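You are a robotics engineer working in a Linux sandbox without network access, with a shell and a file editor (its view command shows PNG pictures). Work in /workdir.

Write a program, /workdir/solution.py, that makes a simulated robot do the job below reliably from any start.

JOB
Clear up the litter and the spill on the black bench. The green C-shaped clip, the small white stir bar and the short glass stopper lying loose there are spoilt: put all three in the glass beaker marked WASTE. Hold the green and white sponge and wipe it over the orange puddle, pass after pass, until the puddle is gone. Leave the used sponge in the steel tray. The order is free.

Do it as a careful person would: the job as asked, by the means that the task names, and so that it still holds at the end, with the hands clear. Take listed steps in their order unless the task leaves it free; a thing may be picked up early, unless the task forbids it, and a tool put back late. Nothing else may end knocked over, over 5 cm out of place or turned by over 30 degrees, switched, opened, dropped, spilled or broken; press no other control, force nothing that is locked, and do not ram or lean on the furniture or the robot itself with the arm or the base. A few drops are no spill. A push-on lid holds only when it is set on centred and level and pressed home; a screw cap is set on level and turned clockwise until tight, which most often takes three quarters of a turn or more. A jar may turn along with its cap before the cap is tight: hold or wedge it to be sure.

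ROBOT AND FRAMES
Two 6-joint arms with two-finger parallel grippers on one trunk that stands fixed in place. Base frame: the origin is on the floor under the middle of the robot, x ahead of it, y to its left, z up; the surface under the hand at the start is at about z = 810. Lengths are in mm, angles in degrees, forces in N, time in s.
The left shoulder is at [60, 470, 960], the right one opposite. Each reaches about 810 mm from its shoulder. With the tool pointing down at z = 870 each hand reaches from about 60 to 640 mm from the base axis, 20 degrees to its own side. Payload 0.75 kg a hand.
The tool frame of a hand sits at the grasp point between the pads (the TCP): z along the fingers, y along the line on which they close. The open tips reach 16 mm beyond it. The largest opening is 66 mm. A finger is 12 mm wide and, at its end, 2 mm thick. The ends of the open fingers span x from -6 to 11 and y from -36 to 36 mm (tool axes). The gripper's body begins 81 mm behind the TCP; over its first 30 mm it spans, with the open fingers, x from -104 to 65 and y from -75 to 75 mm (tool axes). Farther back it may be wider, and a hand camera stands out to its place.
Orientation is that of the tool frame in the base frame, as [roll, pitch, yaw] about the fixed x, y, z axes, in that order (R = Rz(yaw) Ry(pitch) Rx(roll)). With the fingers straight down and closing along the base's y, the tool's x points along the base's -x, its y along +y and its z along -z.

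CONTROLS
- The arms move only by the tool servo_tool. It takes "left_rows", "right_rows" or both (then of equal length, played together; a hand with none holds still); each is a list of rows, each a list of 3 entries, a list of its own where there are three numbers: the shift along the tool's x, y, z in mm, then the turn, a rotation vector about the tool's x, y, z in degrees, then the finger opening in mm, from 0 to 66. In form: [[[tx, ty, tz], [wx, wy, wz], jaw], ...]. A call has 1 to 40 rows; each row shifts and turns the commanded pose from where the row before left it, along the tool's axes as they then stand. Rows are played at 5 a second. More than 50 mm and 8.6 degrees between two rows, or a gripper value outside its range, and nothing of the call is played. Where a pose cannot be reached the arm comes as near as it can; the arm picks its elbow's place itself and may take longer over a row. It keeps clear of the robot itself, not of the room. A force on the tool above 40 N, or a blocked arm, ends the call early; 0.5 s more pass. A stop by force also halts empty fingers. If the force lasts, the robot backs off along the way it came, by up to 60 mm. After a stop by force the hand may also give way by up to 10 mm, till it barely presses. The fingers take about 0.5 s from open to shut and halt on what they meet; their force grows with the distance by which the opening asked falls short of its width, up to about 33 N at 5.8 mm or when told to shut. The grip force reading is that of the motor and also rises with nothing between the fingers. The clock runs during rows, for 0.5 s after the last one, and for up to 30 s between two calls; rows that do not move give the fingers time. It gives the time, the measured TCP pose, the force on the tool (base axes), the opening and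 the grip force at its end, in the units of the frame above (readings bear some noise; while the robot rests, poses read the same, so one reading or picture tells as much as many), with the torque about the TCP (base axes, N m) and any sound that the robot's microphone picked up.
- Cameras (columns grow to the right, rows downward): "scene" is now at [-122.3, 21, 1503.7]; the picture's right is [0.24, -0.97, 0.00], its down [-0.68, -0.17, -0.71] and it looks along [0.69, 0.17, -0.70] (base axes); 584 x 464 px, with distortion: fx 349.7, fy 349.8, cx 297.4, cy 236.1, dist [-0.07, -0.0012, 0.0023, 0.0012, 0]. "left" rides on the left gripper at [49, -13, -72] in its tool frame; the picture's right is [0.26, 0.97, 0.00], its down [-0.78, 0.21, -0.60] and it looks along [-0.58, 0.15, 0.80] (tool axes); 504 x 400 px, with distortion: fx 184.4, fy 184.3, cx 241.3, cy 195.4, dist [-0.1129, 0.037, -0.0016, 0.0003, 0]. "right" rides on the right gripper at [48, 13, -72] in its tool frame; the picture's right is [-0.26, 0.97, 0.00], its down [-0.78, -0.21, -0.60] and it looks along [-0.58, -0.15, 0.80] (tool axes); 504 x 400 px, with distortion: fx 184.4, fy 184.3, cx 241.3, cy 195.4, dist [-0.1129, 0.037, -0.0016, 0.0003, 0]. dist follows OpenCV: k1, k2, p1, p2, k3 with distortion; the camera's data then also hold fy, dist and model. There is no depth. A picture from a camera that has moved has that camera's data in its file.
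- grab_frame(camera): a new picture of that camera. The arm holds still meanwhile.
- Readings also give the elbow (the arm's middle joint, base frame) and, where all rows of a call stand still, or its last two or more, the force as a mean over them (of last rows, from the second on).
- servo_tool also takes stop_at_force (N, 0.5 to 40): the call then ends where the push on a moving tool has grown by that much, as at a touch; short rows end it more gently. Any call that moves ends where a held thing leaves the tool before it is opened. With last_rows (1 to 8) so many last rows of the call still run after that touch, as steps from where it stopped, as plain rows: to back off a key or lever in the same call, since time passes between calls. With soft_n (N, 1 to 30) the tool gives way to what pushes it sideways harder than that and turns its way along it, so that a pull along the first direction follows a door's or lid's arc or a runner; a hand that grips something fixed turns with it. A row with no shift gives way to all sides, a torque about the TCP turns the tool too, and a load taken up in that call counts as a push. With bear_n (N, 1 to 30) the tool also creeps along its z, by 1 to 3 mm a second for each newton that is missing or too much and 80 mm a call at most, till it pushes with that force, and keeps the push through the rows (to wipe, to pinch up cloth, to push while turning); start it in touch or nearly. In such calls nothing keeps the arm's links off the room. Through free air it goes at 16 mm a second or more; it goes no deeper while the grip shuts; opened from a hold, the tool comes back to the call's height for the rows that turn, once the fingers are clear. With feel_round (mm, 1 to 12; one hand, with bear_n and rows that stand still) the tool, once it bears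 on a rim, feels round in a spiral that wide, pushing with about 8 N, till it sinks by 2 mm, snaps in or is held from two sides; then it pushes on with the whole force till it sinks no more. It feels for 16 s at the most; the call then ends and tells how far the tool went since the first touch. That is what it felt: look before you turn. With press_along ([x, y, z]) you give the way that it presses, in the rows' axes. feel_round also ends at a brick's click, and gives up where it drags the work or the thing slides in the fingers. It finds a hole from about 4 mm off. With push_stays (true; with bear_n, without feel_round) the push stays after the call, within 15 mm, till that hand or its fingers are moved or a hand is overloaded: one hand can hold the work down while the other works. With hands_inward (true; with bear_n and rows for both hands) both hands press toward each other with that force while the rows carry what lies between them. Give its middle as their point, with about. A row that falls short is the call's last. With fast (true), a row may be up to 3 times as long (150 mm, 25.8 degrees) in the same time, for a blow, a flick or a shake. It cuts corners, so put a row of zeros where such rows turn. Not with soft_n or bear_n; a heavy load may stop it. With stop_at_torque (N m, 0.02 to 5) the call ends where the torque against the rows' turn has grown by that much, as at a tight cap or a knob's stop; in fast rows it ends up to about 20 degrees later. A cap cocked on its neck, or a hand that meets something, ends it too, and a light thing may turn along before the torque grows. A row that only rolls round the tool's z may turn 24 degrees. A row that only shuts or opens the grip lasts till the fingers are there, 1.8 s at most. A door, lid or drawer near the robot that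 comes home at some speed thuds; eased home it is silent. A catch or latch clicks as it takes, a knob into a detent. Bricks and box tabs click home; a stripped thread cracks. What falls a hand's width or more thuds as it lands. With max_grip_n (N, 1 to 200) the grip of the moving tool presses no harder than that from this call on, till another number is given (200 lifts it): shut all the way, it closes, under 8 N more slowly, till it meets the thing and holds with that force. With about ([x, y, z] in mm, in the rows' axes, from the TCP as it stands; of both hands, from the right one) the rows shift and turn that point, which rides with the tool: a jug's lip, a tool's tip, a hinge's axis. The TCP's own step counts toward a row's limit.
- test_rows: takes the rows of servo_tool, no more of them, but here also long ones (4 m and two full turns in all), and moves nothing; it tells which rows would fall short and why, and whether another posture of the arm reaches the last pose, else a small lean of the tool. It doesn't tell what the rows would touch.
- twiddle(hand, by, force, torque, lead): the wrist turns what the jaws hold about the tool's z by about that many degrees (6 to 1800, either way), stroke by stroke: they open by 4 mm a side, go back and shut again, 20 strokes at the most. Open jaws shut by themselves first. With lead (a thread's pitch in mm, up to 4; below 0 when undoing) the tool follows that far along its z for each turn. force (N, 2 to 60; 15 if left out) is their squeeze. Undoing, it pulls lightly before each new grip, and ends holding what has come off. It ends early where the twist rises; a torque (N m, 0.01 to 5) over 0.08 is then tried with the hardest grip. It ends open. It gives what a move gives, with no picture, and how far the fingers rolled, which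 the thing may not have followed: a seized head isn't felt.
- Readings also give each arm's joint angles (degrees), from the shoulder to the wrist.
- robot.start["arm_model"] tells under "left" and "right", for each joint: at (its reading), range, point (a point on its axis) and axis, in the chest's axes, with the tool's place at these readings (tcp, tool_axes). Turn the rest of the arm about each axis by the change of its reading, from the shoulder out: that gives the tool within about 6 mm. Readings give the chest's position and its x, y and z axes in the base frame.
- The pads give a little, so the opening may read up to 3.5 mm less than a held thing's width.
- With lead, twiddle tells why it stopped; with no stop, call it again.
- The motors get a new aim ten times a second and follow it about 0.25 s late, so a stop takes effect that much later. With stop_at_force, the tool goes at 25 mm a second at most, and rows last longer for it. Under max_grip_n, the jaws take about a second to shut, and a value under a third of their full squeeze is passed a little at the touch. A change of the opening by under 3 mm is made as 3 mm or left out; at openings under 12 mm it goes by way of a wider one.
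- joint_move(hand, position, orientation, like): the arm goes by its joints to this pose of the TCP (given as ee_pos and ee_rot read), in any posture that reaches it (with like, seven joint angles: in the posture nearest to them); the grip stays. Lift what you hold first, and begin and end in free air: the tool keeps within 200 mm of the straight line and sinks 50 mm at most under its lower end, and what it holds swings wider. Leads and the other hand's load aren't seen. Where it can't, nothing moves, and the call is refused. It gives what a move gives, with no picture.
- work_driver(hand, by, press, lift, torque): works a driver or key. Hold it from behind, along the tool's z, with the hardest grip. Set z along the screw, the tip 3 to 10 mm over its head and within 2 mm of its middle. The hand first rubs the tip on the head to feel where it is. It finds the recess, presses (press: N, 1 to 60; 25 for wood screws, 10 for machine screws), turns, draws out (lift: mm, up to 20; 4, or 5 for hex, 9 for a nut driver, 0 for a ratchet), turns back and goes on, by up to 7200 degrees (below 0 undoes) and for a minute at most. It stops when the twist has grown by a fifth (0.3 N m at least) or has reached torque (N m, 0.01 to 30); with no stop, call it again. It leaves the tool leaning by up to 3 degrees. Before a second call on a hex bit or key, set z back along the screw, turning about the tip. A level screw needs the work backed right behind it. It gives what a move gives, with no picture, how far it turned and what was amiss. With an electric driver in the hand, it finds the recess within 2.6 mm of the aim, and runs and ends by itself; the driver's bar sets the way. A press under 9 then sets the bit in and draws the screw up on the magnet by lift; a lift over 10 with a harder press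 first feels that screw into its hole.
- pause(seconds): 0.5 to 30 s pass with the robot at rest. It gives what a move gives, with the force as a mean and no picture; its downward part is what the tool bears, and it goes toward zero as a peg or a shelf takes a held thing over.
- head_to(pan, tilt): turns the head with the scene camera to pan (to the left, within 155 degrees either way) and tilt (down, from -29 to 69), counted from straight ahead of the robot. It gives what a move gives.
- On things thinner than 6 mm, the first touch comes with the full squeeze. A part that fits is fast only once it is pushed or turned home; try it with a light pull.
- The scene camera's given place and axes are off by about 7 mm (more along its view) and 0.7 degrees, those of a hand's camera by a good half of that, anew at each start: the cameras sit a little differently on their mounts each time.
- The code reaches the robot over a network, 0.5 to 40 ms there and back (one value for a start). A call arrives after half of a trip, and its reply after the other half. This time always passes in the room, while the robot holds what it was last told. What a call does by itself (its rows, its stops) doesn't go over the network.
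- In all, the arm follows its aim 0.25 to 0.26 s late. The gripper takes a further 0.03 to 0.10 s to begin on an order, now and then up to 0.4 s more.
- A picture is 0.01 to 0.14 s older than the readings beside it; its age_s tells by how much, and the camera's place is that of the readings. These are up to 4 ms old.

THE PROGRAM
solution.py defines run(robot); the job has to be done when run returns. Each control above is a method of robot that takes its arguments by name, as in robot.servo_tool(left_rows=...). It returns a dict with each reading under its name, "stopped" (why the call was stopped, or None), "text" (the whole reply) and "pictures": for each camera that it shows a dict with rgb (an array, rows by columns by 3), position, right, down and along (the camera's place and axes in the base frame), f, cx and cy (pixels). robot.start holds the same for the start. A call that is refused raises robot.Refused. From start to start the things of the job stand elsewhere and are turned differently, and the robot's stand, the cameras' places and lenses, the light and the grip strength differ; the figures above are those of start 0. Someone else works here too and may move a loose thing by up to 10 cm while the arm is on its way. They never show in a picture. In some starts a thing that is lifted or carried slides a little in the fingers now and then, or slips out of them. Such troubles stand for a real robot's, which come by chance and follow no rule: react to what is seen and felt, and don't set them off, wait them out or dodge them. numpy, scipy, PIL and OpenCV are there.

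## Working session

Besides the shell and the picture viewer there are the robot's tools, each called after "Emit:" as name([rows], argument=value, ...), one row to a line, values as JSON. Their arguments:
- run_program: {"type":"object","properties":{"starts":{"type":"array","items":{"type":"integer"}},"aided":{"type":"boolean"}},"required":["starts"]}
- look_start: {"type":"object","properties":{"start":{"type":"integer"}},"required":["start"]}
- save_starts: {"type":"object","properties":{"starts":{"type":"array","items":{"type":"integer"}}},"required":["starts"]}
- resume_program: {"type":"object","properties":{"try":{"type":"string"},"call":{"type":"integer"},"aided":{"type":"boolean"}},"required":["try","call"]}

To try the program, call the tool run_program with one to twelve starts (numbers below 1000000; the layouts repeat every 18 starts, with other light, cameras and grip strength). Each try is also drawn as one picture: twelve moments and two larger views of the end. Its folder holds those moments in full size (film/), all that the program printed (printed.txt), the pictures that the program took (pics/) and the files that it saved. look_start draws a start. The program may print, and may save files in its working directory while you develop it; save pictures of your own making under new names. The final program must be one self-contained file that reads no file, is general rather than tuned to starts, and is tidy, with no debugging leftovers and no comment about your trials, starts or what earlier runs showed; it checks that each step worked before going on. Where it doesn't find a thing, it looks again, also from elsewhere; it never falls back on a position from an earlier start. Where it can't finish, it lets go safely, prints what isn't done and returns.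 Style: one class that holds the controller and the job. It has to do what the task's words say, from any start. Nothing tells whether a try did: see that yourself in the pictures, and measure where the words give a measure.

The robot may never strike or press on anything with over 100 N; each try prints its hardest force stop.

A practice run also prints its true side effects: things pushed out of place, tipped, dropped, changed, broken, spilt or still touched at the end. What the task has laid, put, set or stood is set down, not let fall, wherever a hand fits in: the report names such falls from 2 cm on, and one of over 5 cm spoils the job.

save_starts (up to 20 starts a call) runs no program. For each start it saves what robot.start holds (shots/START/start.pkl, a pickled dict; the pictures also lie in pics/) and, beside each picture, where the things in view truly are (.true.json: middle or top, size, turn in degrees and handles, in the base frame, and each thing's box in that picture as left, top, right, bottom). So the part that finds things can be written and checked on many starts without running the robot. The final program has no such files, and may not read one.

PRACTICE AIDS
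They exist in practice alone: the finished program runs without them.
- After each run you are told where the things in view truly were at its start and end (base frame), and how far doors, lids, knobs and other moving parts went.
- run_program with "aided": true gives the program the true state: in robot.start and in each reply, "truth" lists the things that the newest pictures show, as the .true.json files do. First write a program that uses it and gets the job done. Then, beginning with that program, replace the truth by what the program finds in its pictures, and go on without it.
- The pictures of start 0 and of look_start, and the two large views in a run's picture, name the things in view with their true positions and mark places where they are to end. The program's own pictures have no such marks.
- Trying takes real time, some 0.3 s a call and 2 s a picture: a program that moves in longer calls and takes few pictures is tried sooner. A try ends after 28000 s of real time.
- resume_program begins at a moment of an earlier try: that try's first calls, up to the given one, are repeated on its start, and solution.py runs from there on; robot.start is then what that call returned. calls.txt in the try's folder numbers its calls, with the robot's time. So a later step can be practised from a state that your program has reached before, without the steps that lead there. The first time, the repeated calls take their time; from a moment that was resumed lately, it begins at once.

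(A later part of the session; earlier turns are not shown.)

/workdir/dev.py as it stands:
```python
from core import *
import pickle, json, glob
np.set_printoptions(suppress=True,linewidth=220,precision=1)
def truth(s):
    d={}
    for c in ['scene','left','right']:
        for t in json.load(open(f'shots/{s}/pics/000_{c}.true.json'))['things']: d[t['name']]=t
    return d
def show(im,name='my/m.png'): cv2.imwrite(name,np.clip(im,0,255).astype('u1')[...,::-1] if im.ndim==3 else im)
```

```bash
cd /workdir && cat core.py arm.py
```

```text
"""Clears three bits of litter into the waste beaker, wipes up the puddle and
leaves the sponge in the steel tray. Lengths are in mm, angles in degrees."""
from itertools import groupby, product
from types import SimpleNamespace

import cv2
import numpy as np
from scipy.ndimage import gaussian_filter, map_coordinates
from scipy.optimize import least_squares
from scipy.spatial import cKDTree
from scipy.spatial.transform import Rotation

BENCH = 810.0
UP = np.array([0.0, 0.0, 1.0])
TIP = np.array([2.0, 0.0, 16.0])        # between the finger ends, in the tool frame
OPEN = 66.0


# ---------------------------------------------------------------- geometry

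def turn(vector):
    """Rotation matrix of a rotation vector in degrees."""
    return Rotation.from_rotvec(np.asarray(vector, float), degrees=True).as_matrix()


def heading(yaw):
    return np.array([np.cos(np.radians(yaw)), np.sin(np.radians(yaw))])


def bearing(vector):
    return np.degrees(np.arctan2(vector[1], vector[0]))


def wrap(angle, period=360.0):
    return (angle + period / 2) % period - period / 2


def ring(radius, z, count=24):
    return np.c_[radius * heading(np.arange(count) * 360 / count).T, np.full(count, z)]


def slab(length, width, corner, z):
    """Outline of a level rectangle with round corners."""
    arc = ring(corner, z)
    arc[:, :2] += np.sign(arc[:, :2].round(6)) * [length / 2 - corner, width / 2 - corner]
    return arc


def placed(points, xy, yaw):
    """Points of a thing that rests on the bench at xy, turned by yaw."""
    return points @ turn(UP * yaw).T + [xy[0], xy[1], BENCH]


def lying(points, tilt=90.0):
    """An upright shape laid down along its x axis."""
    points = points @ turn([0, tilt, 0]).T
    return points - [(points[:, 0].min() + points[:, 0].max()) / 2, 0, points[:, 2].min()]


SPONGE = np.array([92.5, 62.5, 32.0])
STOPPER = np.vstack([ring(15.7, 1), ring(15.7, 6), ring(10, 36)])
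SHAPES = {
    "stir bar": lying(np.vstack([ring(4 * np.sin(a), side * (11 + 4 * np.cos(a)), 12)
                                 for a in (0.0, 0.6, 1.1, np.pi / 2) for side in (-1, 1)])),
    "clip": np.vstack([ring(15.2, z)[3:-2] for z in (0, 12)]),
    "stopper": STOPPER,
    "sponge": np.vstack([slab(*SPONGE[:2], 6, z) for z in (26, SPONGE[2])]),
    "tray": slab(232, 172, 22, 41),
}
RIM_RADIUS, RIM_HEIGHT, BEAKER_RADIUS = 41.0, 105.0, 36.0
# The height at which each thing is measured in a picture.
LEVELS = {"stopper": 14, "clip": 6, "stir bar": 4, "sponge": 31, "puddle": 0, "beaker": RIM_HEIGHT, "tray": 41}

# Edges of a finger that the hand camera sees against the background: (x, y from
# the finger's face, z) at either end, and the number of points taken along it.
FINGER_EDGES = [((-23.3, 5.7, -42), (-2.8, 0.1, 16), 14),
                ((-2.8, 0.1, 16), (7.1, 0.1, 16), 4),
                ((7.1, 1.6, 16), (12.7, 14.1, -12), 9)]
# Corners of a finger's cross-section from its end to its root: z, two of x, two of y.
FINGER_SECTIONS = np.array([(-55, -28, 34, 6, 28), (-32, -20, 24, 4, 22), (-12, -13, 15, 3, 14), (16, -3, 7, 0, 2)])
FINGER = np.array([[np.interp(z, *FINGER_SECTIONS.T[[0, column]]) for column in (x, y, 0)]
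                   for z in np.linspace(-55, 16, 11) for x in (1, 2) for y in (3, 4)])


def finger_points(width, side):
    return (FINGER + [0, width / 2, 0]) * [1, side, 1]


# ---------------------------------------------------------------- pictures

def project(view, points):
    """Pixels of points given in the frame in which the view's pose is known."""
    local = (np.asarray(points, float) - view.position) @ view.axes
    depth = np.maximum(local[..., 2], 1e-3)
    x, y = local[..., 0] / depth, local[..., 1] / depth
    k1, k2, p1, p2, k3 = view.dist
    r2 = x * x + y * y
    near = np.minimum(r2, 4.0)
    gain = 1 + near * (k1 + near * (k2 + near * k3))
    x, y = (x * gain + 2 * p1 * x * y * (r2 < 4) + p2 * (r2 + 2 * x * x) * (r2 < 4),
            y * gain + p1 * (r2 + 2 * y * y) * (r2 < 4) + 2 * p2 * x * y * (r2 < 4))
    return np.stack([x * view.focal[0] + view.centre[0], y * view.focal[1] + view.centre[1]], -1)


def cast(view, points, z):
    """Where the camera's rays through the points meet the level z."""
    rays = np.asarray(points, float) - view.position
    return view.position[:2] + rays[..., :2] * (z - view.position[2]) / rays[..., 2:]


def grain_at(view, xy, height=0.0):
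    """The size of a pixel at a place."""
    return np.linalg.norm(np.r_[xy, BENCH + height] - view.position) / view.focal[0]


def make_view(picture):
    rgb = np.ascontiguousarray(picture["rgb"], np.uint8)
    axes = np.array([picture["right"], picture["down"], picture["along"]], float).T
    free = np.zeros(rgb.shape[:2], np.uint8)
    free[2:-2, 2:-2] = 1
    return SimpleNamespace(rgb=rgb, free=free, position=np.array(picture["position"], float),
                           axes=Rotation.from_matrix(axes).as_matrix(),
                           focal=(picture["f"], picture.get("fy", picture["f"])),
                           centre=(picture["cx"], picture["cy"]),
                           dist=np.array(picture.get("dist", np.zeros(5)), float))


def top_view(view, z, low, high, step):
    """The picture redrawn on the level z: rows run along x, columns along y."""
    xs, ys = (np.arange(low[i], high[i], step) for i in (0, 1))
    grid = np.stack(np.meshgrid(xs, ys, [z], indexing="ij"), -1)[:, :, 0]
    pixels = np.clip(project(view, grid), -9, 9999).astype(np.float32)
    rgb = cv2.remap(view.rgb, pixels, None, cv2.INTER_LINEAR).astype(np.float32)
    free = cv2.remap(view.free, pixels, None, cv2.INTER_NEAREST)
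    fringe = cv2.erode(free, np.ones((7, 7), np.uint8), borderValue=0) == 0
    return SimpleNamespace(rgb=cv2.GaussianBlur(rgb, (0, 0), 0.9), free=free > 0, fringe=fringe,
                           xy=grid[..., :2], step=step, z=z)


def disc(top, diameter):
    size = int(diameter / top.step) // 2 * 2 + 1
    return cv2.getStructuringElement(cv2.MORPH_ELLIPSE, (size, size))


def patch(top, mask):
    """Size, middle and outline of a mask, and where the outline borders on the unseen."""
    edge = mask & ~(cv2.erode(mask.astype(np.uint8), np.ones((3, 3), np.uint8), borderValue=0) > 0)
    return SimpleNamespace(mask=mask, area=mask.sum() * top.step ** 2, middle=top.xy[mask].mean(0),
                           outline=top.xy[edge], cut=top.fringe[edge])


def blobs(top, mask, least, most=np.inf):
    """The connected patches of a mask whose area lies between least and most."""
    count, labels, stats, _ = cv2.connectedComponentsWithStats((mask & top.free).astype(np.uint8))
    return [patch(top, labels == label) for label in range(1, count)
            if least <= stats[label, cv2.CC_STAT_AREA] * top.step ** 2 <= most]


def grow(top, mask, by):
    return cv2.dilate(mask.astype(np.uint8), disc(top, 2 * by)) > 0


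def depth_in(top, mask):
    """How far every point of a mask is from its outside."""
    return np.minimum(cv2.distanceTransform(mask.astype(np.uint8), cv2.DIST_L2, 5), 1e4) * top.step


def close_gaps(top, mask, width):
    return cv2.morphologyEx(mask.astype(np.uint8), cv2.MORPH_CLOSE, disc(top, width)) > 0


def greenness(top):
    red, green, blue = cv2.split(top.rgb)
    excess = green - np.maximum(red, blue)
    return np.where(excess > 6 + 0.12 * green, excess, 0)


def orangeness(top):
    red, green, blue = cv2.split(top.rgb)
    excess = red - blue
    return np.where((excess > 12 + 0.22 * red) & (red > 1.08 * green) & (green > blue), excess, 0)


def bench_level(top, values):
    """What the values are on the bare bench under every point, things taken out."""
    if not top.free.any():
        return values
    usual = np.percentile(values[top.free], 40)
    level = np.full_like(values, usual)
    bare = top.free & (values < 2.2 * usual + 10)
    for _ in range(3):
        weight = cv2.GaussianBlur(bare.astype(np.float32), (0, 0), 12 / top.step)
        level = (cv2.GaussianBlur(values * bare, (0, 0), 12 / top.step) + 0.02 * usual) / (weight + 0.02)
        bare = top.free & (values < 1.3 * level + 6)
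    return level


def paleness(top):
    """By how much every point is whiter than the bench or the puddle under it."""
    white = top.rgb.min(2)
    level = bench_level(top, white)
    orange = orangeness(top) > 0
    if orange.sum() * top.step ** 2 > 50:
        level = np.where(grow(top, orange, 2 * top.step), np.maximum(level, np.median(white[orange])), level)
    pale = white - level
    return np.where((pale > 7 + 0.25 * level) & ~grow(top, greenness(top) > 0, 2 * top.step), pale, 0)


def trimmed(top, blob, strength, share):
    """The patch without its faint fringe, so that blur does not make it larger."""
    strong = blob.mask & (strength > share * np.percentile(strength[blob.mask], 85))
    return patch(top, strong)


def fit_outline(view, top, blob, shape, yaws):
    """Lays a shape on the bench so that it looks like the patch.

    Both are compared by how far they reach in 48 directions. Gives the place,
    the turn, by how much the patch is larger, and the remaining misfit."""
    ways = heading(np.arange(48) * 7.5)
    reach = blob.outline @ ways
    seen = ~(blob.cut[:, None] & (reach > reach.max(0) - top.step)).any(0)
    if seen.sum() < 20:
        return None
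    reach = reach.max(0) + top.step / 2

    def misfit(guess):
        drawn = cast(view, placed(shape, guess[:2], guess[2]), top.z)
        return ((drawn @ ways).max(0) + guess[3] - reach)[seen]

    def residual(guess):
        return np.r_[misfit(guess), guess[3] * (0.2 if seen.all() else 2.0), 1e-4 * guess[2]]

    best = min((least_squares(residual, [*blob.middle, yaw, 0.0], loss="soft_l1", max_nfev=25)
                for yaw in yaws), key=lambda fit: fit.cost).x
    return SimpleNamespace(xy=best[:2], yaw=best[2], grown=best[3], whole=bool(seen.all()),
                           misfit=float(np.sqrt(np.mean(misfit(best) ** 2))), area=blob.area,
                           grain=grain_at(view, best[:2]))


def long_axis(top, blob):
    return bearing(np.linalg.eigh(np.cov(top.xy[blob.mask].T))[1][:, 1])


def gap_side(top, blob):
    """The way in which the clip's opening faces."""
    points = top.xy[blob.mask]
    return bearing((points.min(0) + points.max(0)) / 2 - points.mean(0))


def find_things(view, name, low, high):
    """All that looks like the named thing within a rectangle of the bench."""
    step = float(np.clip(0.55 * grain_at(view, (low + high) / 2), 0.4, 1.6))
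    top = top_view(view, BENCH + LEVELS[name], low, high, step)
    found = []
    if name in ("sponge", "clip"):
        strength = greenness(top)
        green = close_gaps(top, strength > 0, 3)
        broad = depth_in(top, depth_in(top, green) < 20) < 27
        for blob in blobs(top, green & (broad == (name == "sponge")), 60):
            blob = trimmed(top, blob, strength, 0.4)
            yaw = long_axis(top, blob) if name == "sponge" else gap_side(top, blob)
            found.append(fit_outline(view, top, blob, SHAPES[name], [yaw]))
    else:
        strength = paleness(top)
        for blob in blobs(top, close_gaps(top, strength > 0, 4), 100, 2500):
            peak = np.percentile(strength[blob.mask], 85)
            blob = trimmed(top, blob, strength, 0.45 if name == "stir bar" else 0.15)
            fit = fit_outline(view, top, blob, SHAPES[name], [long_axis(top, blob)])
            if fit:
                fit.peak = peak
            found.append(fit)
    return [fit for fit in found if fit]


def find_dents(view, pose):
    """How deep the sponge's long edges are dented at the two fingers of a hand that stands round it."""
    middle, across = (pose[0] + pose[1] @ TIP)[:2], pose[1][:2, 1]
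    top = top_view(view, BENCH + LEVELS["sponge"], middle - 70, middle + 70, 0.5)
    strength = greenness(top)
    green = top.xy[strength > 0.3 * np.percentile(strength, 95)] - middle
    along, aside, dents = green @ (across[1], -across[0]), green @ across, []
    for side in (-1, 1):
        edge = np.array([np.max(side * aside[(np.abs(along - at) < 1) & (np.abs(aside) < 45)], initial=0) for at in range(-30, 31, 2)])
        dents.append((np.linspace(edge[0], edge[-1], len(edge)) - edge).max() if edge.all() else np.inf)
    return np.array(dents)


def green_share(view):
    return np.mean(greenness(SimpleNamespace(rgb=cv2.GaussianBlur(view.rgb.astype(np.float32), (0, 0), 1.5))) > 0)


def find_puddle(view, low, high):
    top = top_view(view, BENCH, low, high, 1.5)
    strength = orangeness(top)
    found = [trimmed(top, blob, strength, 0.5) for blob in blobs(top, strength > 0, 800)]
    return [SimpleNamespace(xy=blob.middle, yaw=0.0, points=top.xy[blob.mask] - blob.middle, area=blob.area,
                            whole=not blob.cut.any(), grain=grain_at(view, blob.middle)) for blob in found]


def find_wet(view, spill):
    """The points on and round a spill that still have a tinge of its colour."""
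    top = top_view(view, BENCH, spill.min(0) - 60, spill.max(0) + 60, 1.5)
    red, _, blue = cv2.split(cv2.GaussianBlur(top.rgb, (0, 0), 1.5))
    tinge = (red - blue) / (red + blue + 20)
    low, usual = np.percentile(tinge[top.free], [10, 50])
    near = cKDTree(spill).query(top.xy)[0] < 35
    wet = blobs(top, near & (tinge > usual + max(0.05, 3.5 * (usual - low))), 20)
    return np.vstack([top.xy[blob.mask] for blob in wet] + [np.zeros((0, 2))])


def find_tray(view, low, high):
    top = top_view(view, BENCH + LEVELS["tray"], low, high, 1.6)
    white = top.rgb.min(2)
    bright = (white > 35 + 2 * np.percentile(white[top.free], 25)).astype(np.uint8)
    bright = cv2.morphologyEx(bright, cv2.MORPH_OPEN, disc(top, 6)) > 0
    found = [fit_outline(view, top, blob, SHAPES["tray"], [long_axis(top, blob)])
             for blob in blobs(top, bright, 12000, 50000)]
    return [fit for fit in found if fit]


def ridges(top, width):
    """How far thin bright lines stand out, from 0 to 1."""
    grey = top.rgb.min(2)
    under = cv2.morphologyEx(grey, cv2.MORPH_OPEN, disc(top, width))
    return np.clip((grey - under) / (14 + 0.35 * under), 0, 1) * top.free


def circle_score(top, lines, radius, width):
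    """For every point, how much of a circle round it is drawn in the lines."""
    span = np.arange(-int((radius + 3 * width) / top.step), int((radius + 3 * width) / top.step) + 1)
    off = np.hypot(*np.meshgrid(span, span)) * top.step - radius
    on, beside = (np.abs(off) < width / 2) * 1.0, (np.abs(off - 1.8 * width) < width / 2) * 1.0
    kernel = (on / on.sum() - beside / beside.sum()).astype(np.float32)
    return cv2.filter2D(lines, -1, kernel, borderType=cv2.BORDER_CONSTANT)


def fit_rim(top, lines, xy, width):
    """Fits a circle to the brightest line near the rim that is expected round xy."""
    ways = heading(np.arange(72) * 5.0).T
    circle = np.r_[xy, RIM_RADIUS]
    for span in (2 * width, width):
        radii = circle[2] + np.arange(-span, span, 0.25)
        points = circle[:2] + ways[:, None] * radii[:, None]
        cells = np.moveaxis((points - top.xy[0, 0]) / top.step, -1, 0)
        grey = map_coordinates(top.rgb.min(2), cells, order=1)
        best = (np.arange(len(ways)), (grey * np.hanning(len(radii)) ** 0.3).argmax(1))
        drawn = map_coordinates(lines, cells, order=1)[best] > 0.4
        if drawn.sum() < 12:
            return None
        rim = points[best][drawn]
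        fit = least_squares(lambda c: np.r_[np.linalg.norm(rim - c[:2], axis=1) - c[2], c[2] - RIM_RADIUS],
                            circle, loss="cauchy", f_scale=0.3 * width)
        circle = fit.x
    share = float((np.abs(fit.fun[:-1]) < 0.5 * width).sum() / len(ways))
    return SimpleNamespace(xy=circle[:2], yaw=0.0, grown=circle[2] - RIM_RADIUS, share=share, whole=share > 0.5)


def find_beaker(view, low, high):
    """Places that show a bright rim above a round foot, the likeliest first."""
    grain = grain_at(view, (low + high) / 2, RIM_HEIGHT)
    step, width = float(np.clip(0.6 * grain, 0.7, 1.5)), 2.5 + 0.8 * grain
    foot, rim = (top_view(view, BENCH + z, low - 55, high + 55, step) for z in (2, RIM_HEIGHT))
    lines = ridges(rim, 5 + 3 * grain)
    score = (circle_score(rim, lines, RIM_RADIUS, width)
             + 0.6 * circle_score(foot, ridges(foot, 8 + 4 * grain), BEAKER_RADIUS - 2, 1.5 * width))
    found = []
    for _ in range(3):
        peak = np.unravel_index(score.argmax(), score.shape)
        fit = fit_rim(rim, lines, rim.xy[peak], width)
        if fit:
            fit.score, fit.grain = float(score[peak]), grain
            found.append(fit)
        score[np.linalg.norm(rim.xy - rim.xy[peak], axis=2) < 30] = -1
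    return found


# ---------------------------------------------------------------- the arm

SHOULDER = np.array([60.0, 470.0, 960.0])
WRIST = 200.0                           # from the wrist to the TCP
EASY_REACH, FULL_REACH = 560.0, 585.0   # from the shoulder to the wrist
JOINTS = [0, 1, 3, 4, 5, 6]
# Expected size of what is calibrated: the six joints' offsets, turn and shift
# of the hand, turn and shift of the head camera.
SPREADS = np.r_[1.5, 1, 1, 4, 2, 1.5, [0.4] * 3, [1.0] * 3, [0.6] * 3, [6.0] * 3]


def box_edges(xs, ys, z):
    """Points round a rectangle, at most 15 mm apart."""
    along_x, along_y = (np.linspace(low, high, (high - low) // 15 + 2) for low, high in (xs, ys))
    return [(x, y, z) for x in along_x for y in along_y if x in xs or y in ys]


HAND_BODY = np.array(box_edges((-28, 32), (-75, 75), -76) + box_edges((32, 65), (-35, 10), -62)
                     + box_edges((-104, -40), (-25, 25), -105) + box_edges((-40, 35), (-32, 32), -150))


def hand_points(width):
    return np.vstack([finger_points(width, -1), finger_points(width, 1), HAND_BODY])


def read_pose(reading, hand="left"):
    return (np.array(reading[hand + "_ee_pos"], float),
            Rotation.from_euler("xyz", reading[hand + "_ee_rot"], degrees=True).as_matrix())


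def outward(point):
    """The heading from the shoulder to a point."""
    return bearing((point[0] - SHOULDER[0], point[1] - SHOULDER[1]))


def pointing(yaw, lean=0.0, toward=None):
    """Fingers down and closing across the heading yaw, their ends leant toward a heading."""
    way = heading(yaw if toward is None else toward)
    return turn(lean * np.array([way[1], -way[0], 0])) @ turn(UP * yaw) @ np.diag([-1.0, 1, -1])


def tips_at(xy, height, rotation):
    """The pose that puts the finger ends at a height over a place on the bench."""
    return np.array([xy[0], xy[1], BENCH + height]) - rotation @ TIP, rotation


def raised(pose, by):
    return pose[0] + UP * by, pose[1]


def stretch(pose):
    return np.linalg.norm(pose[0] - WRIST * pose[1][:, 2] - SHOULDER)


def within_reach(xy, height, rotation):
    """Like tips_at, but leaning outward as far as the arm needs to get there with ease."""
    for lean in range(0, 44, 4):
        pose = tips_at(xy, height, pointing(0, lean, outward(xy)) @ pointing(0).T @ rotation)
        if stretch(pose) < EASY_REACH + 10:
            break
    return pose


def swing_and_yaw(pose):
    """An orientation as a lean and a yaw, the yaw within half a turn of outward."""
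    axis = np.cross(-UP, pose[1][:, 2])
    size = np.linalg.norm(axis)
    swing = axis / max(size, 1e-9) * np.degrees(np.arctan2(size, -pose[1][2, 2]))
    yaw = bearing(-(turn(-swing) @ pose[1])[:, 0])
    return np.r_[swing, outward(pose[0]) + wrap(yaw - outward(pose[0]))]


def poses_between(start, goal, stride):
    """A straight way that never winds the wrist through its stop."""
    first, last = swing_and_yaw(start), swing_and_yaw(goal)
    angle = np.linalg.norm((last - first)[:3]) + abs((last - first)[3])
    count = int(max(np.linalg.norm(goal[0] - start[0]) / stride, angle / 7.5)) + 1
    poses = []
    for share in np.arange(count + 1) / count:
        angles = first + share * (last - first)
        poses.append((start[0] + share * (goal[0] - start[0]), turn(angles[:3]) @ pointing(angles[3])))
    return poses


def rows_through(poses, jaw):
    return [[(a[1].T @ (b[0] - a[0])).tolist(),
             Rotation.from_matrix(a[1].T @ b[1]).as_rotvec(degrees=True).tolist(), float(jaw)]
            for a, b in zip(poses, poses[1:])]


def posture(reading, model):
    """The hand's pose as it is read, and the direction and a point of every joint's axis."""
    rotation, shift, axes, points = np.eye(3), np.zeros(3), [], []
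    for joint in JOINTS:
        axis, point = np.array(model["axis"][joint]), model["point"][joint] + UP * SHOULDER[2]
        axes.append(rotation @ axis)
        points.append(rotation @ point + shift)
        step = turn(axis * (reading["left_joint angles"][joint] - model["at"][joint]))
        shift, rotation = shift + rotation @ (point - step @ point), rotation @ step
    return (*read_pose(reading), np.array(axes), np.array(points))


def true_pose(stance, errors):
    """Where the hand is in a posture, or in a stack of them, given the arm's errors."""
    position, rotation, axes, points = stance
    position, rotation = position + rotation @ errors[9:12], rotation @ turn(errors[6:9])
    for joint in reversed(range(6)):
        step, point = turn(axes[..., joint, :] * errors[joint]), points[..., joint, :]
        position, rotation = point + np.einsum("...ij,...j", step, position - point), step @ rotation
    return position, rotation


def clearance(points, obstacles):
    """Least distance of points from upright cylinders given as rows of x, y, radius, top."""
    beside = np.linalg.norm(points[:, None, :2] - obstacles[:, :2], axis=2) - obstacles[:, 2]
    above = points[:, None, 2] - obstacles[:, 3]
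    outside = np.hypot(np.maximum(beside, 0), np.maximum(above, 0))
    return float(np.min(np.where(outside > 0, outside, np.maximum(beside, above)), initial=99.0))


def room_round(pose, points, obstacles):
    return clearance(points @ pose[1].T + pose[0], obstacles)


def awkwardness(pose, points, obstacles):
    """What speaks against a pose: a stretched arm, a wound wrist, and things close to the hand."""
    reach = max(stretch(pose), stretch(raised(pose, 50)))
    winding = abs(swing_and_yaw(pose)[3] - outward(pose[0]))
    room = room_round(pose, points, obstacles)
    return (max(reach - EASY_REACH, 0) + 20 * max(reach - FULL_REACH, 0) + 0.02 * winding
            + 2 * max(winding - 125, 0) + 0.5 * max(20 - room, 0) + 8 * max(6 - room, 0))


def finger_edges(width):
    """Points on the fingers' outlines, and the outlines' direction at each."""
    points, ways = [], []
    for side in (-1, 1):
        for start, end, count in FINGER_EDGES:
            start, end = ((np.array(e, float) + [0, width / 2, 0]) * [1, side, 1] for e in (start, end))
            points += [start + share * (end - start) for share in (np.arange(count) + 0.5) / count]
            ways += [side * (end - start)] * count
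    return np.array(points), np.array(ways)


def fit_mount(views, mount):
    """The camera's pose in the hand from pictures of the fingers, and the share of edges that fit."""
    def pixels(view, points, change):
        view.position, view.axes = mount[0] + change[:3], turn(change[3:]) @ mount[1]
        return project(view, points)

    def misfit(change, edges):
        return np.concatenate([((pixels(view, points, change) - found) * across).sum(1)
                               for view, points, found, across in edges])

    change, total = np.zeros(6), 0
    for span in (22, 12, 6, 3):
        edges, total, steps = [], 0, np.arange(-span, span, 0.25)
        for view in views:
            points, ways = finger_edges(view.width)
            expected = pixels(view, points, change)
            across = (pixels(view, points + 0.01 * ways, change) - expected)[:, ::-1] * [1, -1]
            across /= np.linalg.norm(across, axis=1)[:, None]
            line = expected[:, None] + across[:, None] * steps[:, None]
            grey = map_coordinates(gaussian_filter(view.rgb.mean(2), 0.6), [line[..., 1], line[..., 0]], order=1)
            slope = np.gradient(grey, axis=1)
            found, sharp = expected + across * steps[slope.argmax(1)][:, None], slope.max(1) > 3
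            edges.append((view, points[sharp], found[sharp], across[sharp]))
            total += len(points)
        change = least_squares(lambda c: np.r_[misfit(c, edges) / 0.4, c[:3] / 3, c[3:] / 0.3],
                               change, loss="soft_l1").x
    share = (np.abs(misfit(change, edges)) < 0.8).sum() / total
    return (mount[0] + change[:3], turn(change[3:]) @ mount[1]), share
```

```bash
cd /workdir && cat tail.py xlib.py x8.py lg.py pm.py
```

```text
# ======== development only
import pickle as _pk, time as _tm, traceback as _tb
_LOG = open('log.txt', 'w')
_N = {'joint clip': 'clip', 'glass stopper': 'stopper', 'waste beaker': 'beaker', 'steel tray': 'tray'}
def _p(*a): print(*a, file=_LOG, flush=True)
np.set_printoptions(suppress=True, linewidth=200, precision=1)
class _Spy:
    def __init__(s, robot):
        s.r = robot; s.start = robot.start; s.Refused = robot.Refused; s.calls = [('start', {}, robot.start)]; s.truth = {}; s.note(robot.start)
    def note(s, r):
        for t in r.get('truth', []):
            n = _N.get(t['name'], t['name']); c = np.array(t.get('centre', t.get('top')))
            if n == 'tray' and 'top' not in t: continue
            if n in LEVELS and n in s.truth:
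                o = np.array(s.truth[n].get('centre', s.truth[n].get('top')))
                if np.linalg.norm(c - o) > 2.5: _p('  TRUTH', n, o, '->', c, 'tilt', t.get('tilt'))
            s.truth[n] = t
    def __getattr__(s, n):
        def f(**k):
            r = getattr(s.r, n)(**k); s.note(r); s.calls.append((n, k, r))
            if n == 'grab_frame': _p('  #%d pic' % (len(s.calls) - 1), k['camera'])
            elif 'left_ee_pos' in r:
                _p('  #%d' % (len(s.calls) - 1), 't%.0f' % r['t'], len(k.get('left_rows', [])), np.array(r['left_ee_pos']), 'F', np.array(r['left_force']), 'w', r['left_width'], r['left_finger_force'], r['stopped'] or '')
            return r
        return f
def _wrap(name, after=None):
    g = getattr(BenchCleaner, name)
    def f(self, *a, **k):
        args = [x for x in a if isinstance(x, (str, int, float, list)) and len(str(x)) < 70]
        if not after: _p('>', name, args)
        r = g(self, *a, **k)
        if after: after(self, a, r)
        elif r is None or isinstance(r, (bool, np.bool_, float)): _p('<', name, r)
        return r
    setattr(BenchCleaner, name, f)
def _thing(self, n):
    f = self.things[n]; t = self.robot.truth.get(n)
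    e = '' if t is None else 'ERR %s' % (f.xy - np.array(t.get('centre', t.get('top'))[:2]))
    return '%s %s grain %.1f yaw %.0f grown %.1f misfit %.2f merit %.2f whole %d %s' % (n, f.xy, f.grain, f.yaw, getattr(f, 'grown', 0), getattr(f, 'misfit', getattr(f, 'share', 0)), f.merit, f.whole, e)
def _survey(self, a, r):
    _p('SURVEY', a[0], 'views', len(r), 'rays', len(self.rays), 'errors', self.errors)
    for n in self.things: _p('   ', _thing(self, n))
_wrap('survey', _survey)
_wrap('sight', lambda s, a, r: _p('   sight', None if r is None else round(r, 1), _thing(s, a[1])))
_wrap('step', lambda s, a, r: _p('      miss', np.array(s.miss(a[0])), 'tip z %.1f' % ((s.pose()[0] + s.pose()[1] @ TIP)[2] - BENCH), 'reach %.0f' % stretch(s.pose())))
for _n in ('calibrate_mount', 'clear_litter', 'pick', 'drop_in_beaker', 'set_down', 'straddle', 'withdraw', 'clear_spill', 'wipe', 'stroke', 'put_in_tray', 'let_go'):
    if hasattr(BenchCleaner, _n): _wrap(_n)
_fw = find_wet
def find_wet(*a):
    r = _fw(*a); _p('   WET', len(r) * 2.25, r.mean(0) if len(r) else ''); return r
_wrap('plan_lanes', lambda s, a, r: _p('   LANES', [len(l) for l in r], [round(swing_and_yaw(l[0])[3] - outward(l[0][0])) for l in r], 'lean %.0f' % s.held.lean))
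_fd = find_dents; _DENTS = []
def find_dents(*a):
    r = _fd(*a); _p('   DENTS', r); _DENTS.append(r); return r
_gs = green_share
def green_share(*a):
    r = _gs(*a); _p('   green %.3f' % r); return r
_fm = fit_mount
def fit_mount(v, m):
    r = _fm(v, m); _p('   mount', r[0][0], 'share %.2f' % r[1]); return r
_run = run
def run(robot):
    spy = _Spy(robot); t0 = _tm.process_time()
    try: _run(spy)
    except Exception:
        _p(_tb.format_exc()); print(_tb.format_exc()[-600:])
    finally:
        _p('cpu %.0f' % (_tm.process_time() - t0))
        for c in spy.calls:
            for p in c[2].get('pictures', {}).values(): p['rgb'] = cv2.imencode('.png', np.asarray(p['rgb']))[1]
        _pk.dump(spy.calls, open('log.pkl', 'wb'))
def _flat(self):
    v = self.look(); p, R = self.pose(); xy = (p + R @ TIP)[:2]
    fits = find_things(v, 'sponge', xy - 100, xy + 100)
    return 'g%.1f/%.1f' % (fits[0].grown, fits[0].misfit) if fits else 'g-'

def _cycle(self, entry, variants, strips, n):
    self.park_right_arm(); self.reading = self.robot.head_to(pan=12, tilt=50)
    self.calibrate_mount(); self.survey(list(LEVELS))
    rng = np.random.default_rng(int(self.robot.start['left_ee_pos'][0] * 10))
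    home = self.things['sponge'].xy.copy(); goal = self.close_in('sponge') or self.close_in('sponge')
    self.done |= {'puddle', 'sponge', *LITTER}
    top = lambda: int(self.robot.truth['sponge']['top_z'] - 842); ns = int(rng.integers(9))
    for k in range(n):
        name, force, fn = variants[k % len(variants)]; _p('>>> cycle', k, name); c0 = len(self.robot.calls)
        out = entry(self, goal)
        d = find_dents(self.look(), self.pose()); t1 = top()
        self.set_jaw(0.0, max_grip_n=force); w = self.reading['left_width']
        self.nudge(UP * 45); t = self.robot.truth['sponge']; p, R = self.pose()
        txt = '%s #%d %s d%.0f/%.0f t%d w%.0f h%.0f' % (name, c0, out, *np.minimum(d, 99), t1, self.reading['left_width'], t['centre'][2] - (p + R @ TIP)[2])
        if t['top_z'] - t['centre'][2] > 30: self.look(); print(txt, 'flipped'); break
        best = None; lean = np.linalg.norm(swing_and_yaw(goal)[:3])
        pts = np.vstack([hand_points(66.), np.array(box_edges((-50, 50), (-35, 35), 16))])
        for _ in range(30):
            xy = home + rng.uniform(-20, 20, 2); yaw = outward(xy) + rng.uniform(-100, 100); R = pointing(yaw, lean)
            room = room_round(tips_at(xy, 10, R), pts, self.obstacles('sponge'))
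            if best is None or min(room, 30) > best[0]: best = (min(room, 30), xy, R, yaw)
        _, xy, R, yaw = best
        self.step(tips_at(xy, 50, R)); fn(self, xy, R)
        txt += ' | t%d %s' % (top(), _flat(self))
        for _ in range(6):
            if top() <= 1: break
            sname, sf = strips[ns % len(strips)]; ns += 1; sf(self, xy, R); txt += ' %s>t%d %s' % (sname, top(), _flat(self))
        print(txt)
        if top() > 1: print('   stuck', top()); break
        self.things['sponge'].xy, self.things['sponge'].yaw = xy, yaw
        if self.sight(self.look(), 'sponge', 100) is None: print('lost'); break
        f = self.things['sponge']; goal = tips_at(f.xy, 10, pointing(yaw + wrap(f.yaw - yaw, 180), lean))

def _poses(self, goal, path, side):
    middle = (goal[0] + goal[1] @ TIP) * [1, 1, 0] + UP * (BENCH + 32)
    across, finger, poses = side * goal[1][:, 1], TIP - (0, side * OPEN / 2, 0), []
    for u, depth, roll in path:
        rotation = turn(roll * np.cross(across, UP)) @ goal[1]
        poses.append((middle + across * (u - OPEN / 2) - UP * depth - rotation @ finger, rotation))
    return poses

def _shove(path):
    def fn(self, goal):
        obstacles = self.obstacles('sponge')
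        side = min((-1, 1), key=lambda s: sum(awkwardness(q, hand_points(OPEN), obstacles) for q in _poses(self, goal, path, s)))
        for q in _poses(self, goal, path, side): self.step(q, stride=3.0)
        d = find_dents(self.look(), self.pose())[::side]
        for above in (8, 2, 0): self.nudge(UP * (self.lag(goal)[2] + above))
        return 'B%.0f/A%.0f' % tuple(np.minimum(d, 99))
    return fn

def _tipz(self): p, R = self.pose(); return (p + R @ TIP)[2] - BENCH
def _up(self, z=52): self.nudge(UP * (z + 13 - _tipz(self)))
def _flat(self):
    v = self.look(); p, R = self.pose(); xy = (p + R @ TIP)[:2]
    fits = find_things(v, 'sponge', xy - 100, xy + 100)
    return 'g%.1f/%.1f' % (fits[0].grown, fits[0].misfit) if fits else 'g-'

def _cycle(self, entry, variants, strips, n):
    self.park_right_arm(); self.reading = self.robot.head_to(pan=12, tilt=50)
    self.calibrate_mount(); self.survey(list(LEVELS))
    rng = np.random.default_rng(int(self.robot.start['left_ee_pos'][0] * 10))
    home = self.things['sponge'].xy.copy(); goal = self.close_in('sponge') or self.close_in('sponge')
    self.done |= {'puddle', 'sponge', *LITTER}
    top = lambda: int(self.robot.truth['sponge']['top_z'] - 842); ns = int(rng.integers(9))
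    for k in range(n):
        name, force, fn = variants[k % len(variants)]; _p('>>> cycle', k, name); c0 = len(self.robot.calls)
        out = entry(self, goal)
        d = find_dents(self.look(), self.pose()); t1 = top()
        self.set_jaw(0.0, max_grip_n=force); w = self.reading['left_width']
        self.nudge(UP * 45); t = self.robot.truth['sponge']; p, R = self.pose()
        txt = '%s #%d %s d%.0f/%.0f t%d w%.0f h%.0f' % (name, c0, out, *np.minimum(d, 99), t1, self.reading['left_width'], t['centre'][2] - (p + R @ TIP)[2])
        if t['top_z'] - t['centre'][2] > 30: self.look(); print(txt, 'flipped'); break
        best = None; lean = np.linalg.norm(swing_and_yaw(goal)[:3])
        pts = np.vstack([hand_points(66.), np.array(box_edges((-50, 50), (-35, 35), 16))])
        for _ in range(30):
            xy = home + rng.uniform(-20, 20, 2); yaw = outward(xy) + rng.uniform(-100, 100); R = pointing(yaw, lean)
            room = room_round(tips_at(xy, 10, R), pts, self.obstacles('sponge'))
            if best is None or min(room, 30) > best[0]: best = (min(room, 30), xy, R, yaw)
        _, xy, R, yaw = best
        self.step(tips_at(xy, 50, R)); fn(self, xy, R)
        txt += ' | t%d %s' % (top(), _flat(self))
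        for _ in range(6):
            if top() <= 1: break
            sname, sf = strips[ns % len(strips)]; ns += 1; sf(self, xy, R); txt += ' %s>t%d %s' % (sname, top(), _flat(self))
        print(txt)
        if top() > 1: print('   stuck', top()); break
        self.things['sponge'].xy, self.things['sponge'].yaw = xy, yaw
        if self.sight(self.look(), 'sponge', 100) is None: print('lost'); break
        f = self.things['sponge']; goal = tips_at(f.xy, 10, pointing(yaw + wrap(f.yaw - yaw, 180), lean))

def _poses(self, goal, path, side):
    middle = (goal[0] + goal[1] @ TIP) * [1, 1, 0] + UP * (BENCH + 32)
    across, finger, poses = side * goal[1][:, 1], TIP - (0, side * OPEN / 2, 0), []
    for u, depth, roll in path:
        rotation = turn(roll * np.cross(across, UP)) @ goal[1]
        poses.append((middle + across * (u - OPEN / 2) - UP * depth - rotation @ finger, rotation))
    return poses

def _shove(path):
    def fn(self, goal):
        obstacles = self.obstacles('sponge')
        side = min((-1, 1), key=lambda s: sum(awkwardness(q, hand_points(OPEN), obstacles) for q in _poses(self, goal, path, s)))
        for q in _poses(self, goal, path, side): self.step(q, stride=3.0)
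        d = find_dents(self.look(), self.pose())[::side]
        for above in (8, 2, 0): self.nudge(UP * (self.lag(goal)[2] + above))
        return 'B%.0f/A%.0f' % tuple(np.minimum(d, 99))
    return fn

def _tipz(self): p, R = self.pose(); return (p + R @ TIP)[2] - BENCH
def _up(self, z=52): self.nudge(UP * (z + 13 - _tipz(self)))
def _s1(self, xy, R): self.nudge(UP * (31 - _tipz(self) - 12)); _up(self)
def _s2(self, xy, R): self.play([[[0, y, 0], [0, 0, 0], OPEN] for y in (20, -40, 40, -40, 20)] + self.still(1), fast=True)
def _s3(self, xy, R): self.play([[[0, 0, 0], [0, 0, 0], j] for j in (30., 30., 66., 66., 30., 30., 66., 66., 66.)], max_grip_n=200)
def _entries(self, variants, n):
    self.park_right_arm(); self.reading = self.robot.head_to(pan=12, tilt=50)
    self.calibrate_mount(); self.survey(list(LEVELS))
    rng = np.random.default_rng(int(self.robot.start['left_ee_pos'][0] * 10))
    home = self.things['sponge'].xy.copy(); goal = self.close_in('sponge') or self.close_in('sponge')
    self.done |= {'puddle', 'sponge', *LITTER}
    top = lambda: int(self.robot.truth['sponge']['top_z'] - 842); ns = int(rng.integers(9)); strips = [('low', _s1), ('shake', _s2), ('jaw', _s3)]
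    for k in range(n):
        name, path = variants[k % len(variants)]; _p('>>> cycle', k, name); obstacles = self.obstacles('sponge')
        side = min((-1, 1), key=lambda s: sum(awkwardness(q, hand_points(OPEN), obstacles) for q in _poses(self, goal, path, s)))
        txt = '%s%d' % (name, len(self.robot.calls)); across = side * goal[1][:, 1]
        def where():
            p, R = self.pose(); b = p + R @ (TIP - (0, side * OPEN / 2, 0))
            return (b - goal[0] - goal[1] @ TIP) @ across + OPEN / 2, BENCH + 32 - b[2]
        for q, (u, _, _) in zip(_poses(self, goal, path, side), path):
            self.step(q, stride=3.0)
            if u in (0, 4): txt += ' %.0f,%.0f' % where()
        txt += ' %.0f/%.0f' % tuple(np.minimum(find_dents(self.look(), self.pose())[::side], 99))
        for above in (8, 2, 0): self.nudge(UP * (self.lag(goal)[2] + above))
        d = np.minimum(find_dents(self.look(), self.pose())[::side], 99); txt += ' u%.0f %.0f/%.0f' % (where()[0], *d) + (' t%d' % top() if top() else '')
        lean = np.linalg.norm(swing_and_yaw(goal)[:3]); f = self.things['sponge']; xy, R = f.xy, goal[1]; yaw = swing_and_yaw(goal)[3]
        if d.max() < 6:
            self.set_jaw(0.0, max_grip_n=GRIP_FORCE); best = None
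            pts = np.vstack([hand_points(66.), np.array(box_edges((-50, 50), (-35, 35), 16))])
            for _ in range(30):
                xy = home + rng.uniform(-15, 15, 2); yaw = outward(xy) + rng.uniform(-100, 100); R = pointing(yaw, lean)
                room = room_round(tips_at(xy, 10, R), pts, obstacles)
                if best is None or min(room, 30) > best[0]: best = (min(room, 30), xy, R, yaw)
            _, xy, R, yaw = best
            self.nudge(UP * 40); self.step(tips_at(xy, 30, R)); self.sink(tips_at(xy, 10, R), [8]); self.set_jaw(OPEN)
        _up(self)
        for _ in range(9):
            if top() <= 1: break
            sname, sf = strips[ns % 3]; ns += 1; txt += ' t%d %s' % (top(), sname); sf(self, xy, R)
        print(txt, end='; ')
        if top() > 1: print('stuck', top()); break
        f.xy, f.yaw = xy, yaw
        if self.sight(self.look(), 'sponge', 100) is None:
            self.survey(['sponge']); goal = 'sponge' in self.things and self.close_in('sponge')
            if not goal: print('lost'); break
        else: f = self.things['sponge']; goal = tips_at(f.xy, 10, pointing(yaw + wrap(f.yaw - yaw, 180), lean))
_D = [(u, 6.3 + 0.5 * u, 8.2 - 0.8 * u) for u in (-21, -18, -15, -12, -8, -4, 0, 4, 8)]
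_E = [(u, 6.0 + 0.75 * u, 8.5 - 1.0 * u) for u in (-19, -16, -13, -10, -7, -3.5, 0, 4, 7)]
_F = [(u, 6.5 + 0.3 * u, 9 - 1.0 * u) for u in (-19, -16.5, -14, -11, -8, -4, 0, 4, 8)]
BenchCleaner.work = lambda self: _entries(self, [('D', _D), ('E', _E), ('F', _F)], 18)
import sys,re,glob
# lg.py run [brief|from to]
d=sorted(glob.glob('/workdir/runs/'+sys.argv[1]+'*'))
for r in d:
    s=open(r+'/log.txt').read()
    s=re.sub(r'\n +miss',' miss',s);s=re.sub(r' +',' ',s);L=s.split('\n')
    print('=====',r.split('/')[-1],open(r+'/printed.txt').read().strip()[-300:])
    if len(sys.argv)>3:
        n=0
        for l in L:
            m=re.match(r' ?#(\d+)',l)
            if m:n=int(m.group(1))
            if int(sys.argv[2])<=n<=int(sys.argv[3]):print(l[:230])
    else:
        n=0
        for l in L:
            m=re.match(r' ?#(\d+)',l)
            if m:n=int(m.group(1))
            stop=m and re.search(r' w [\d.]+ [\d.]+ [A-Za-z]',l.split(' miss')[0]+' ') 
            if stop or re.search(r'False|None [a-z]|WET|LANES|Trace|Error|SURVEY|share 0.[0-7]',l) or ('TRUTH' in l and re.search(sys.argv[2] if len(sys.argv)>2 else 'TRUTH (beaker|tray)',l)) or (re.search(r'sight ([\d.]+)',l) and float(re.search(r'sight ([\d.]+)',l).group(1))>5): print(n,l.split(' errors')[0][:200])
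import sys,pickle,cv2,numpy as np
# pm.py run:call run:call ...  -> my/t2.png
ims=[];C={}
for a in sys.argv[1:]:
    if ':' in a: r,n=a.split(':')
    else: n=a
    if r not in C: C[r]=pickle.load(open('runs/%s/log.pkl'%r,'rb'))
    p=list(C[r][int(n)][2]['pictures'].values())[0]
    im=cv2.imdecode(p['rgb'],1)[:,:,::-1].copy()
    im=cv2.resize(im,(378,300),interpolation=cv2.INTER_AREA);cv2.putText(im,r[4:]+':'+n,(5,290),0,0.6,(0,255,255),2);ims.append(im)
while len(ims)%4 and len(ims)>4: ims.append(ims[0]*0)
cv2.imwrite('my/t2.png',np.vstack([np.hstack(ims[i:i+4]) for i in range(0,len(ims),4)]))
```

```bash
cd /workdir && sed -n 270,335p cleaner.py; cat t_scene.py; python3 lg.py 018_start2 0 60 | cut -c1-200 | tail -60
```

```text
            self.things.pop(name, None)
            for view, fit in sorted(group, key=lambda pair: pair[1].merit / pair[1].grain):
                mark = self.add_ray(view, name, fit, mark)
                self.things[name] = fit
        self.calibrate()
        return views

    def sight(self, view, name, span):
        """Looks for a thing in a view, round where it was. Tells how far it is from there, or None."""
        before = self.things[name]
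        fits = sightings_of(view, name, before.xy - span, before.xy + span)
        if not fits:
            return None
        fit = max(fits, key=lambda fit: fit.merit - np.linalg.norm(fit.xy - before.xy) / 200)
        moved = np.linalg.norm(fit.xy - before.xy)
        self.add_ray(view, name, fit, before.mark if moved < 5 else None)
        self.things[name] = fit
        self.calibrate()
        return moved

    # ------------------------------------------------------------ choosing poses

    def obstacles(self, but):
        """Everything that is known to stand on the bench but one thing, as upright cylinders."""
        rows = [np.zeros((0, 4))]
        for name, fit in self.things.items():
            if name in (but, "puddle"):
                continue
            if name == "beaker":
                posts, radius, top = np.zeros((1, 3)), RIM_RADIUS + 4, RIM_HEIGHT + 2
            elif name == "sponge":
                posts, radius, top = np.array([(x, y, 0) for x in (-32, 0, 32) for y in (-17, 17)]), 19, 33
            elif name == "tray":
                posts, radius, top = np.array(box_edges((-106, 106), (-76, 76), 0)), 12, 43
            else:
                posts, radius, top = np.zeros((1, 3)), 17, GRIPS[name].top
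            rows.append(np.c_[placed(posts, fit.xy, fit.yaw)[:, :2], [(radius, BENCH + top)] * len(posts)])
        return np.vstack(rows)

    def plan_grasp(self, name):
        """The best height and orientation for taking a thing."""
        fit, grip, obstacles = self.things[name], GRIPS[name], self.obstacles(name)
        if name == "sponge":
            choices = [(abs(lean - SPONGE_LEAN), pointing(fit.yaw + twist, lean))
                       for lean in (8, SPONGE_LEAN, 24, 32) for twist in (0, 180)]
        elif name == "stopper":
            choices = [(abs(lean - BEAKER_LEAN), pointing(yaw, lean))
                       for yaw in range(0, 360, 15) for lean in (0, 7, BEAKER_LEAN, 22, 30)]
        else:
            leans = [(0, 0)] + [(lean, outward(fit.xy) + side) for lean in (8, 16, 24, 32) for side in (0, -60, 60)]
            choices = [(0.5 * abs(askew) + 0.4 * lean, pointing(fit.yaw + twist + askew, lean, toward))
                       for twist in (0, 180) for askew in (0, -15, 15, -30, 30) for lean, toward in leans]
        points, plans = hand_points(grip.opening), []
        for cost, rotation in choices:
            height = max(grip.height, abs(rotation[2, 1]) * grip.opening / 2 + abs(rotation[2, 0]) * 5 + 0.8)
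            cost += awkwardness(tips_at(fit.xy, height, rotation), points, obstacles) + 4 * (height - grip.height)
            plans.append((cost, height, rotation))
        return min(plans, key=lambda plan: plan[0])[1:]

    def plan_rest(self):
        """The place and orientation for setting the held sponge in the tray, as level as the arm's reach allows."""
        tray, plans = self.things["tray"], []
        frame = turn(UP * tray.yaw)[:2, :2]
        for along, across, twist in product(range(-35, 36, 7), (-12, 0, 12), range(-40, 41, 8)):
            xy, yaw = tray.xy + frame @ (along, across), outward(tray.xy) + twist
            corners = (placed(SHAPES["sponge"], xy, yaw)[:, :2] - tray.xy) @ frame
from dev import *
import time,sys
N={'joint clip':'clip','stir bar':'stir bar','glass stopper':'stopper','sponge':'sponge'}
stat={}
for s in range(38):
    st=pickle.load(open(f'shots/{s}/start.pkl','rb'));T=truth(s)
    v=make_view(st['pictures']['scene'])
    for n,m in list(N.items())+[('steel tray','tray'),('waste beaker','beaker')]:
        c=np.array(T[n].get('centre',T[n].get('top'))[:2]);t0=time.time()
        if m=='tray':F=find_tray(v,(150,-450),(650,250))
        elif m=='beaker':F=find_beaker(v,(260,0),(720,550))
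        else:F=find_things(v,m,(200,-300),(700,600))
        d=stat.setdefault(m,dict(ok=[],bad=[],miss=[],t=0));d['t']+=(time.time()-t0)/38
        hit=False
        for f in F:
            e=np.linalg.norm(f.xy-c)
            row=[s,e,f.grown]+([f.score,f.share] if m=='beaker' else [f.misfit,f.area])+[getattr(f,'peak',0),*f.xy]
            if e<32 and not hit: d['ok'].append(row);hit=True
            else:d['bad'].append(row)
        if not hit:d['miss'].append(s)
np.set_printoptions(precision=2)
for m,d in stat.items():
    o=np.array(d['ok']);print(m,'miss',d['miss'],'t',round(d['t'],2),'false',len(d['bad']));print('  min',o.min(0)[1:6],'med',np.median(o,0)[1:6],'max',o.max(0)[1:6])
    b=np.array(d['bad'])
    if len(b):
        key=-b[:,3] if m=='beaker' else np.abs(b[:,2]-np.median(o[:,2]))/2+b[:,3]
        print(b[np.argsort(key)[:4]])
        if m=='beaker':print(o[np.argsort(o[:,3])[:4]])
 #8 pic scene
 #9 t12 8 [ 382.4 221.1 1058.8] F [-12.7 11.5 -8.5] w 66.0 0.0 miss [ 1.9 -2.2 0.4] tip z 232.8 reach 506
 #10 pic left
 #11 t14 8 [ 401. 180. 1001.4] F [-12. 11.7 -4.4] w 66.0 0.0 miss [2. 0.4 0.5] tip z 175.4 reach 510
 #12 pic left
 #13 t18 16 [ 403.7 216. 1008.6] F [ 14.8 -12.3 3.7] w 66.0 0.2 miss [ 5.4 -12.4 1.3] tip z 182.6 reach 498
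 #14 pic left
SURVEY ['stopper', 'clip', 'stir bar', 'sponge', 'puddle', 'beaker', 'tray'] views 4 rays 19 errors [ 0.3 0.2 0.3 0.5 -0.2 -1.2 0. 0.1 0.1 0.2 0.1 0. -0.2 -0.4 -0.1 0.6 -1.9 1.1]
 stopper [341.2 51.5] grain 2.0 yaw 100 grown 0.4 misfit 0.39 merit 0.83 whole 1 ERR [-3.8 -1.5]
 clip [293.6 164.6] grain 1.5 yaw 39 grown 0.3 misfit 0.41 merit 0.76 whole 1 ERR [-2.4 -1.4]
 stir bar [380.9 120.3] grain 1.5 yaw 127 grown 0.2 misfit 0.22 merit 0.81 whole 1 ERR [-4.1 -1.7]
 sponge [272.9 255. ] grain 1.6 yaw 105 grown 0.0 misfit 0.52 merit 0.93 whole 1 ERR [-2.1 -3. ]
 puddle [399.7 215.1] grain 1.4 yaw 0 grown 0.0 misfit 0.00 merit 0.92 whole 1 
 beaker [567.9 262.8] grain 1.0 yaw 0 grown 0.1 misfit 1.00 merit 0.99 whole 1 ERR [-7.1 -5.2]
 tray [ 298.9 -100.6] grain 2.5 yaw 90 grown -1.7 misfit 1.64 merit 0.55 whole 1 ERR [-6.1 -0.6]
 #15 t30 19 [ 275.2 260.9 1009.3] F [10.6 -8.1 3.9] w 66.0 0.1 miss [2.3 5.6 1.2] tip z 180.6 reach 346
 #16 t31 2 [273.4 257.5 978.7] F [-0.5 -1. 6.6] w 66.0 0.3 miss [1.7 8.1 1.8] tip z 150.1 reach 323
 #17 pic left
 sight 2.3 sponge [271.2 256.6] grain 1.3 yaw 106 grown 0.1 misfit 0.40 merit 0.48 whole 0 ERR [-3.8 -1.4]
 #18 t32 3 [273.7 260.8 905.5] F [ 0.1 -2. 8.3] w 66.0 0.2 miss [1.5 0. 0.4] tip z 77.0 reach 285
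 #19 pic left
 sight None sponge [271.2 256.6] grain 1.3 yaw 106 grown 0.1 misfit 0.40 merit 0.48 whole 0 ERR [-3.8 -1.4]
 #20 t34 5 [271.6 262.3 972.5] F [ 1. -2.1 -10.3] w 66.0 0.0 miss [ 2.6 -13.2 2. ] tip z 143.8 reach 327
 #21 t35 2 [ 273.4 261.2 1003.9] F [ 1.2 -2.8 -9.3] w 66.0 0.1 miss [0.5 0.2 0.4] tip z 175.2 reach 344
 #22 t36 2 [ 273.6 261.2 1004.3] F [ 1.6 -0.6 -7.2] w 66.0 0.1 miss [1.1 0.6 0.1] tip z 175.6 reach 344
 #23 t37 2 [275.9 259.6 982. ] F [1.2 0.5 7.2] w 66.0 0.1 miss [ 3.5 11.4 2.3] tip z 153.4 reach 324
 #24 pic left
 sight 0.2 sponge [271.4 256.6] grain 1.3 yaw 106 grown 0.2 misfit 0.35 merit 0.48 whole 0 ERR [-3.6 -1.4]
 #25 t38 3 [274.1 258.9 905.7] F [1.9 0.3 7.7] w 66.0 0.1 miss [0.8 0.2 0.6] tip z 77.2 reach 286
 #26 pic left
 sight 0.5 sponge [273. 256.2] grain 0.9 yaw 106 grown -0.2 misfit 1.99 merit 0.01 whole 1 ERR [-2. -1.8]
 #27 t39 2 [272.1 258.5 873.6] F [ 0.4 -0.4 7.5] w 66.0 0.1 miss [1.9 0.2 0.7] tip z 46.2 reach 273
 #28 pic left
 sight None sponge [273. 256.2] grain 0.9 yaw 106 grown -0.2 misfit 1.99 merit 0.01 whole 1 ERR [-2. -1.8]
>>> cycle 0 D
Traceback (most recent call last):
 File "solution.py", line 1253, in run
 try: _run(spy)
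 ~~~~^^^^^
 File "solution.py", line 1187, in run
 BenchCleaner(robot).run()
 ~~~~~~~~~~~~~~~~~~~~~~~^^
 File "solution.py", line 1176, in run
 self.work()
 ~~~~~~~~~^^
 File "solution.py", line 1366, in <lambda>
 BenchCleaner.work = lambda self: _entries(self, [('D', _D), ('E', _E), ('F', _F)], 18)
 ~~~~~~~~^^^^^^^^^^^^^^^^^^^^^^^^^^^^^^^^^^^^^^^^^^^^^
 File "solution.py", line 1331, in _entries
 side = min((-1, 1), key=lambda s: sum(awkwardness(q, hand_points(OPEN), obstacles) for q in _poses(self, goal, path, s)))
 File "solution.py", line 1331, in <lambda>
 side = min((-1, 1), key=lambda s: sum(awkwardness(q, hand_points(OPEN), obstacles) for q in _poses(self, goal, path, s)))
 ~~~~~~^^^^^^^^^^^^^^^^^^^^^
 File "solution.py", line 1300, in _poses
 middle = (goal[0] + goal[1] @ TIP) * [1, 1, 0] + UP * (BENCH + 32)
 ~~~~^^^
TypeError: 'NoneType' object is not subscriptable

cpu 9
```

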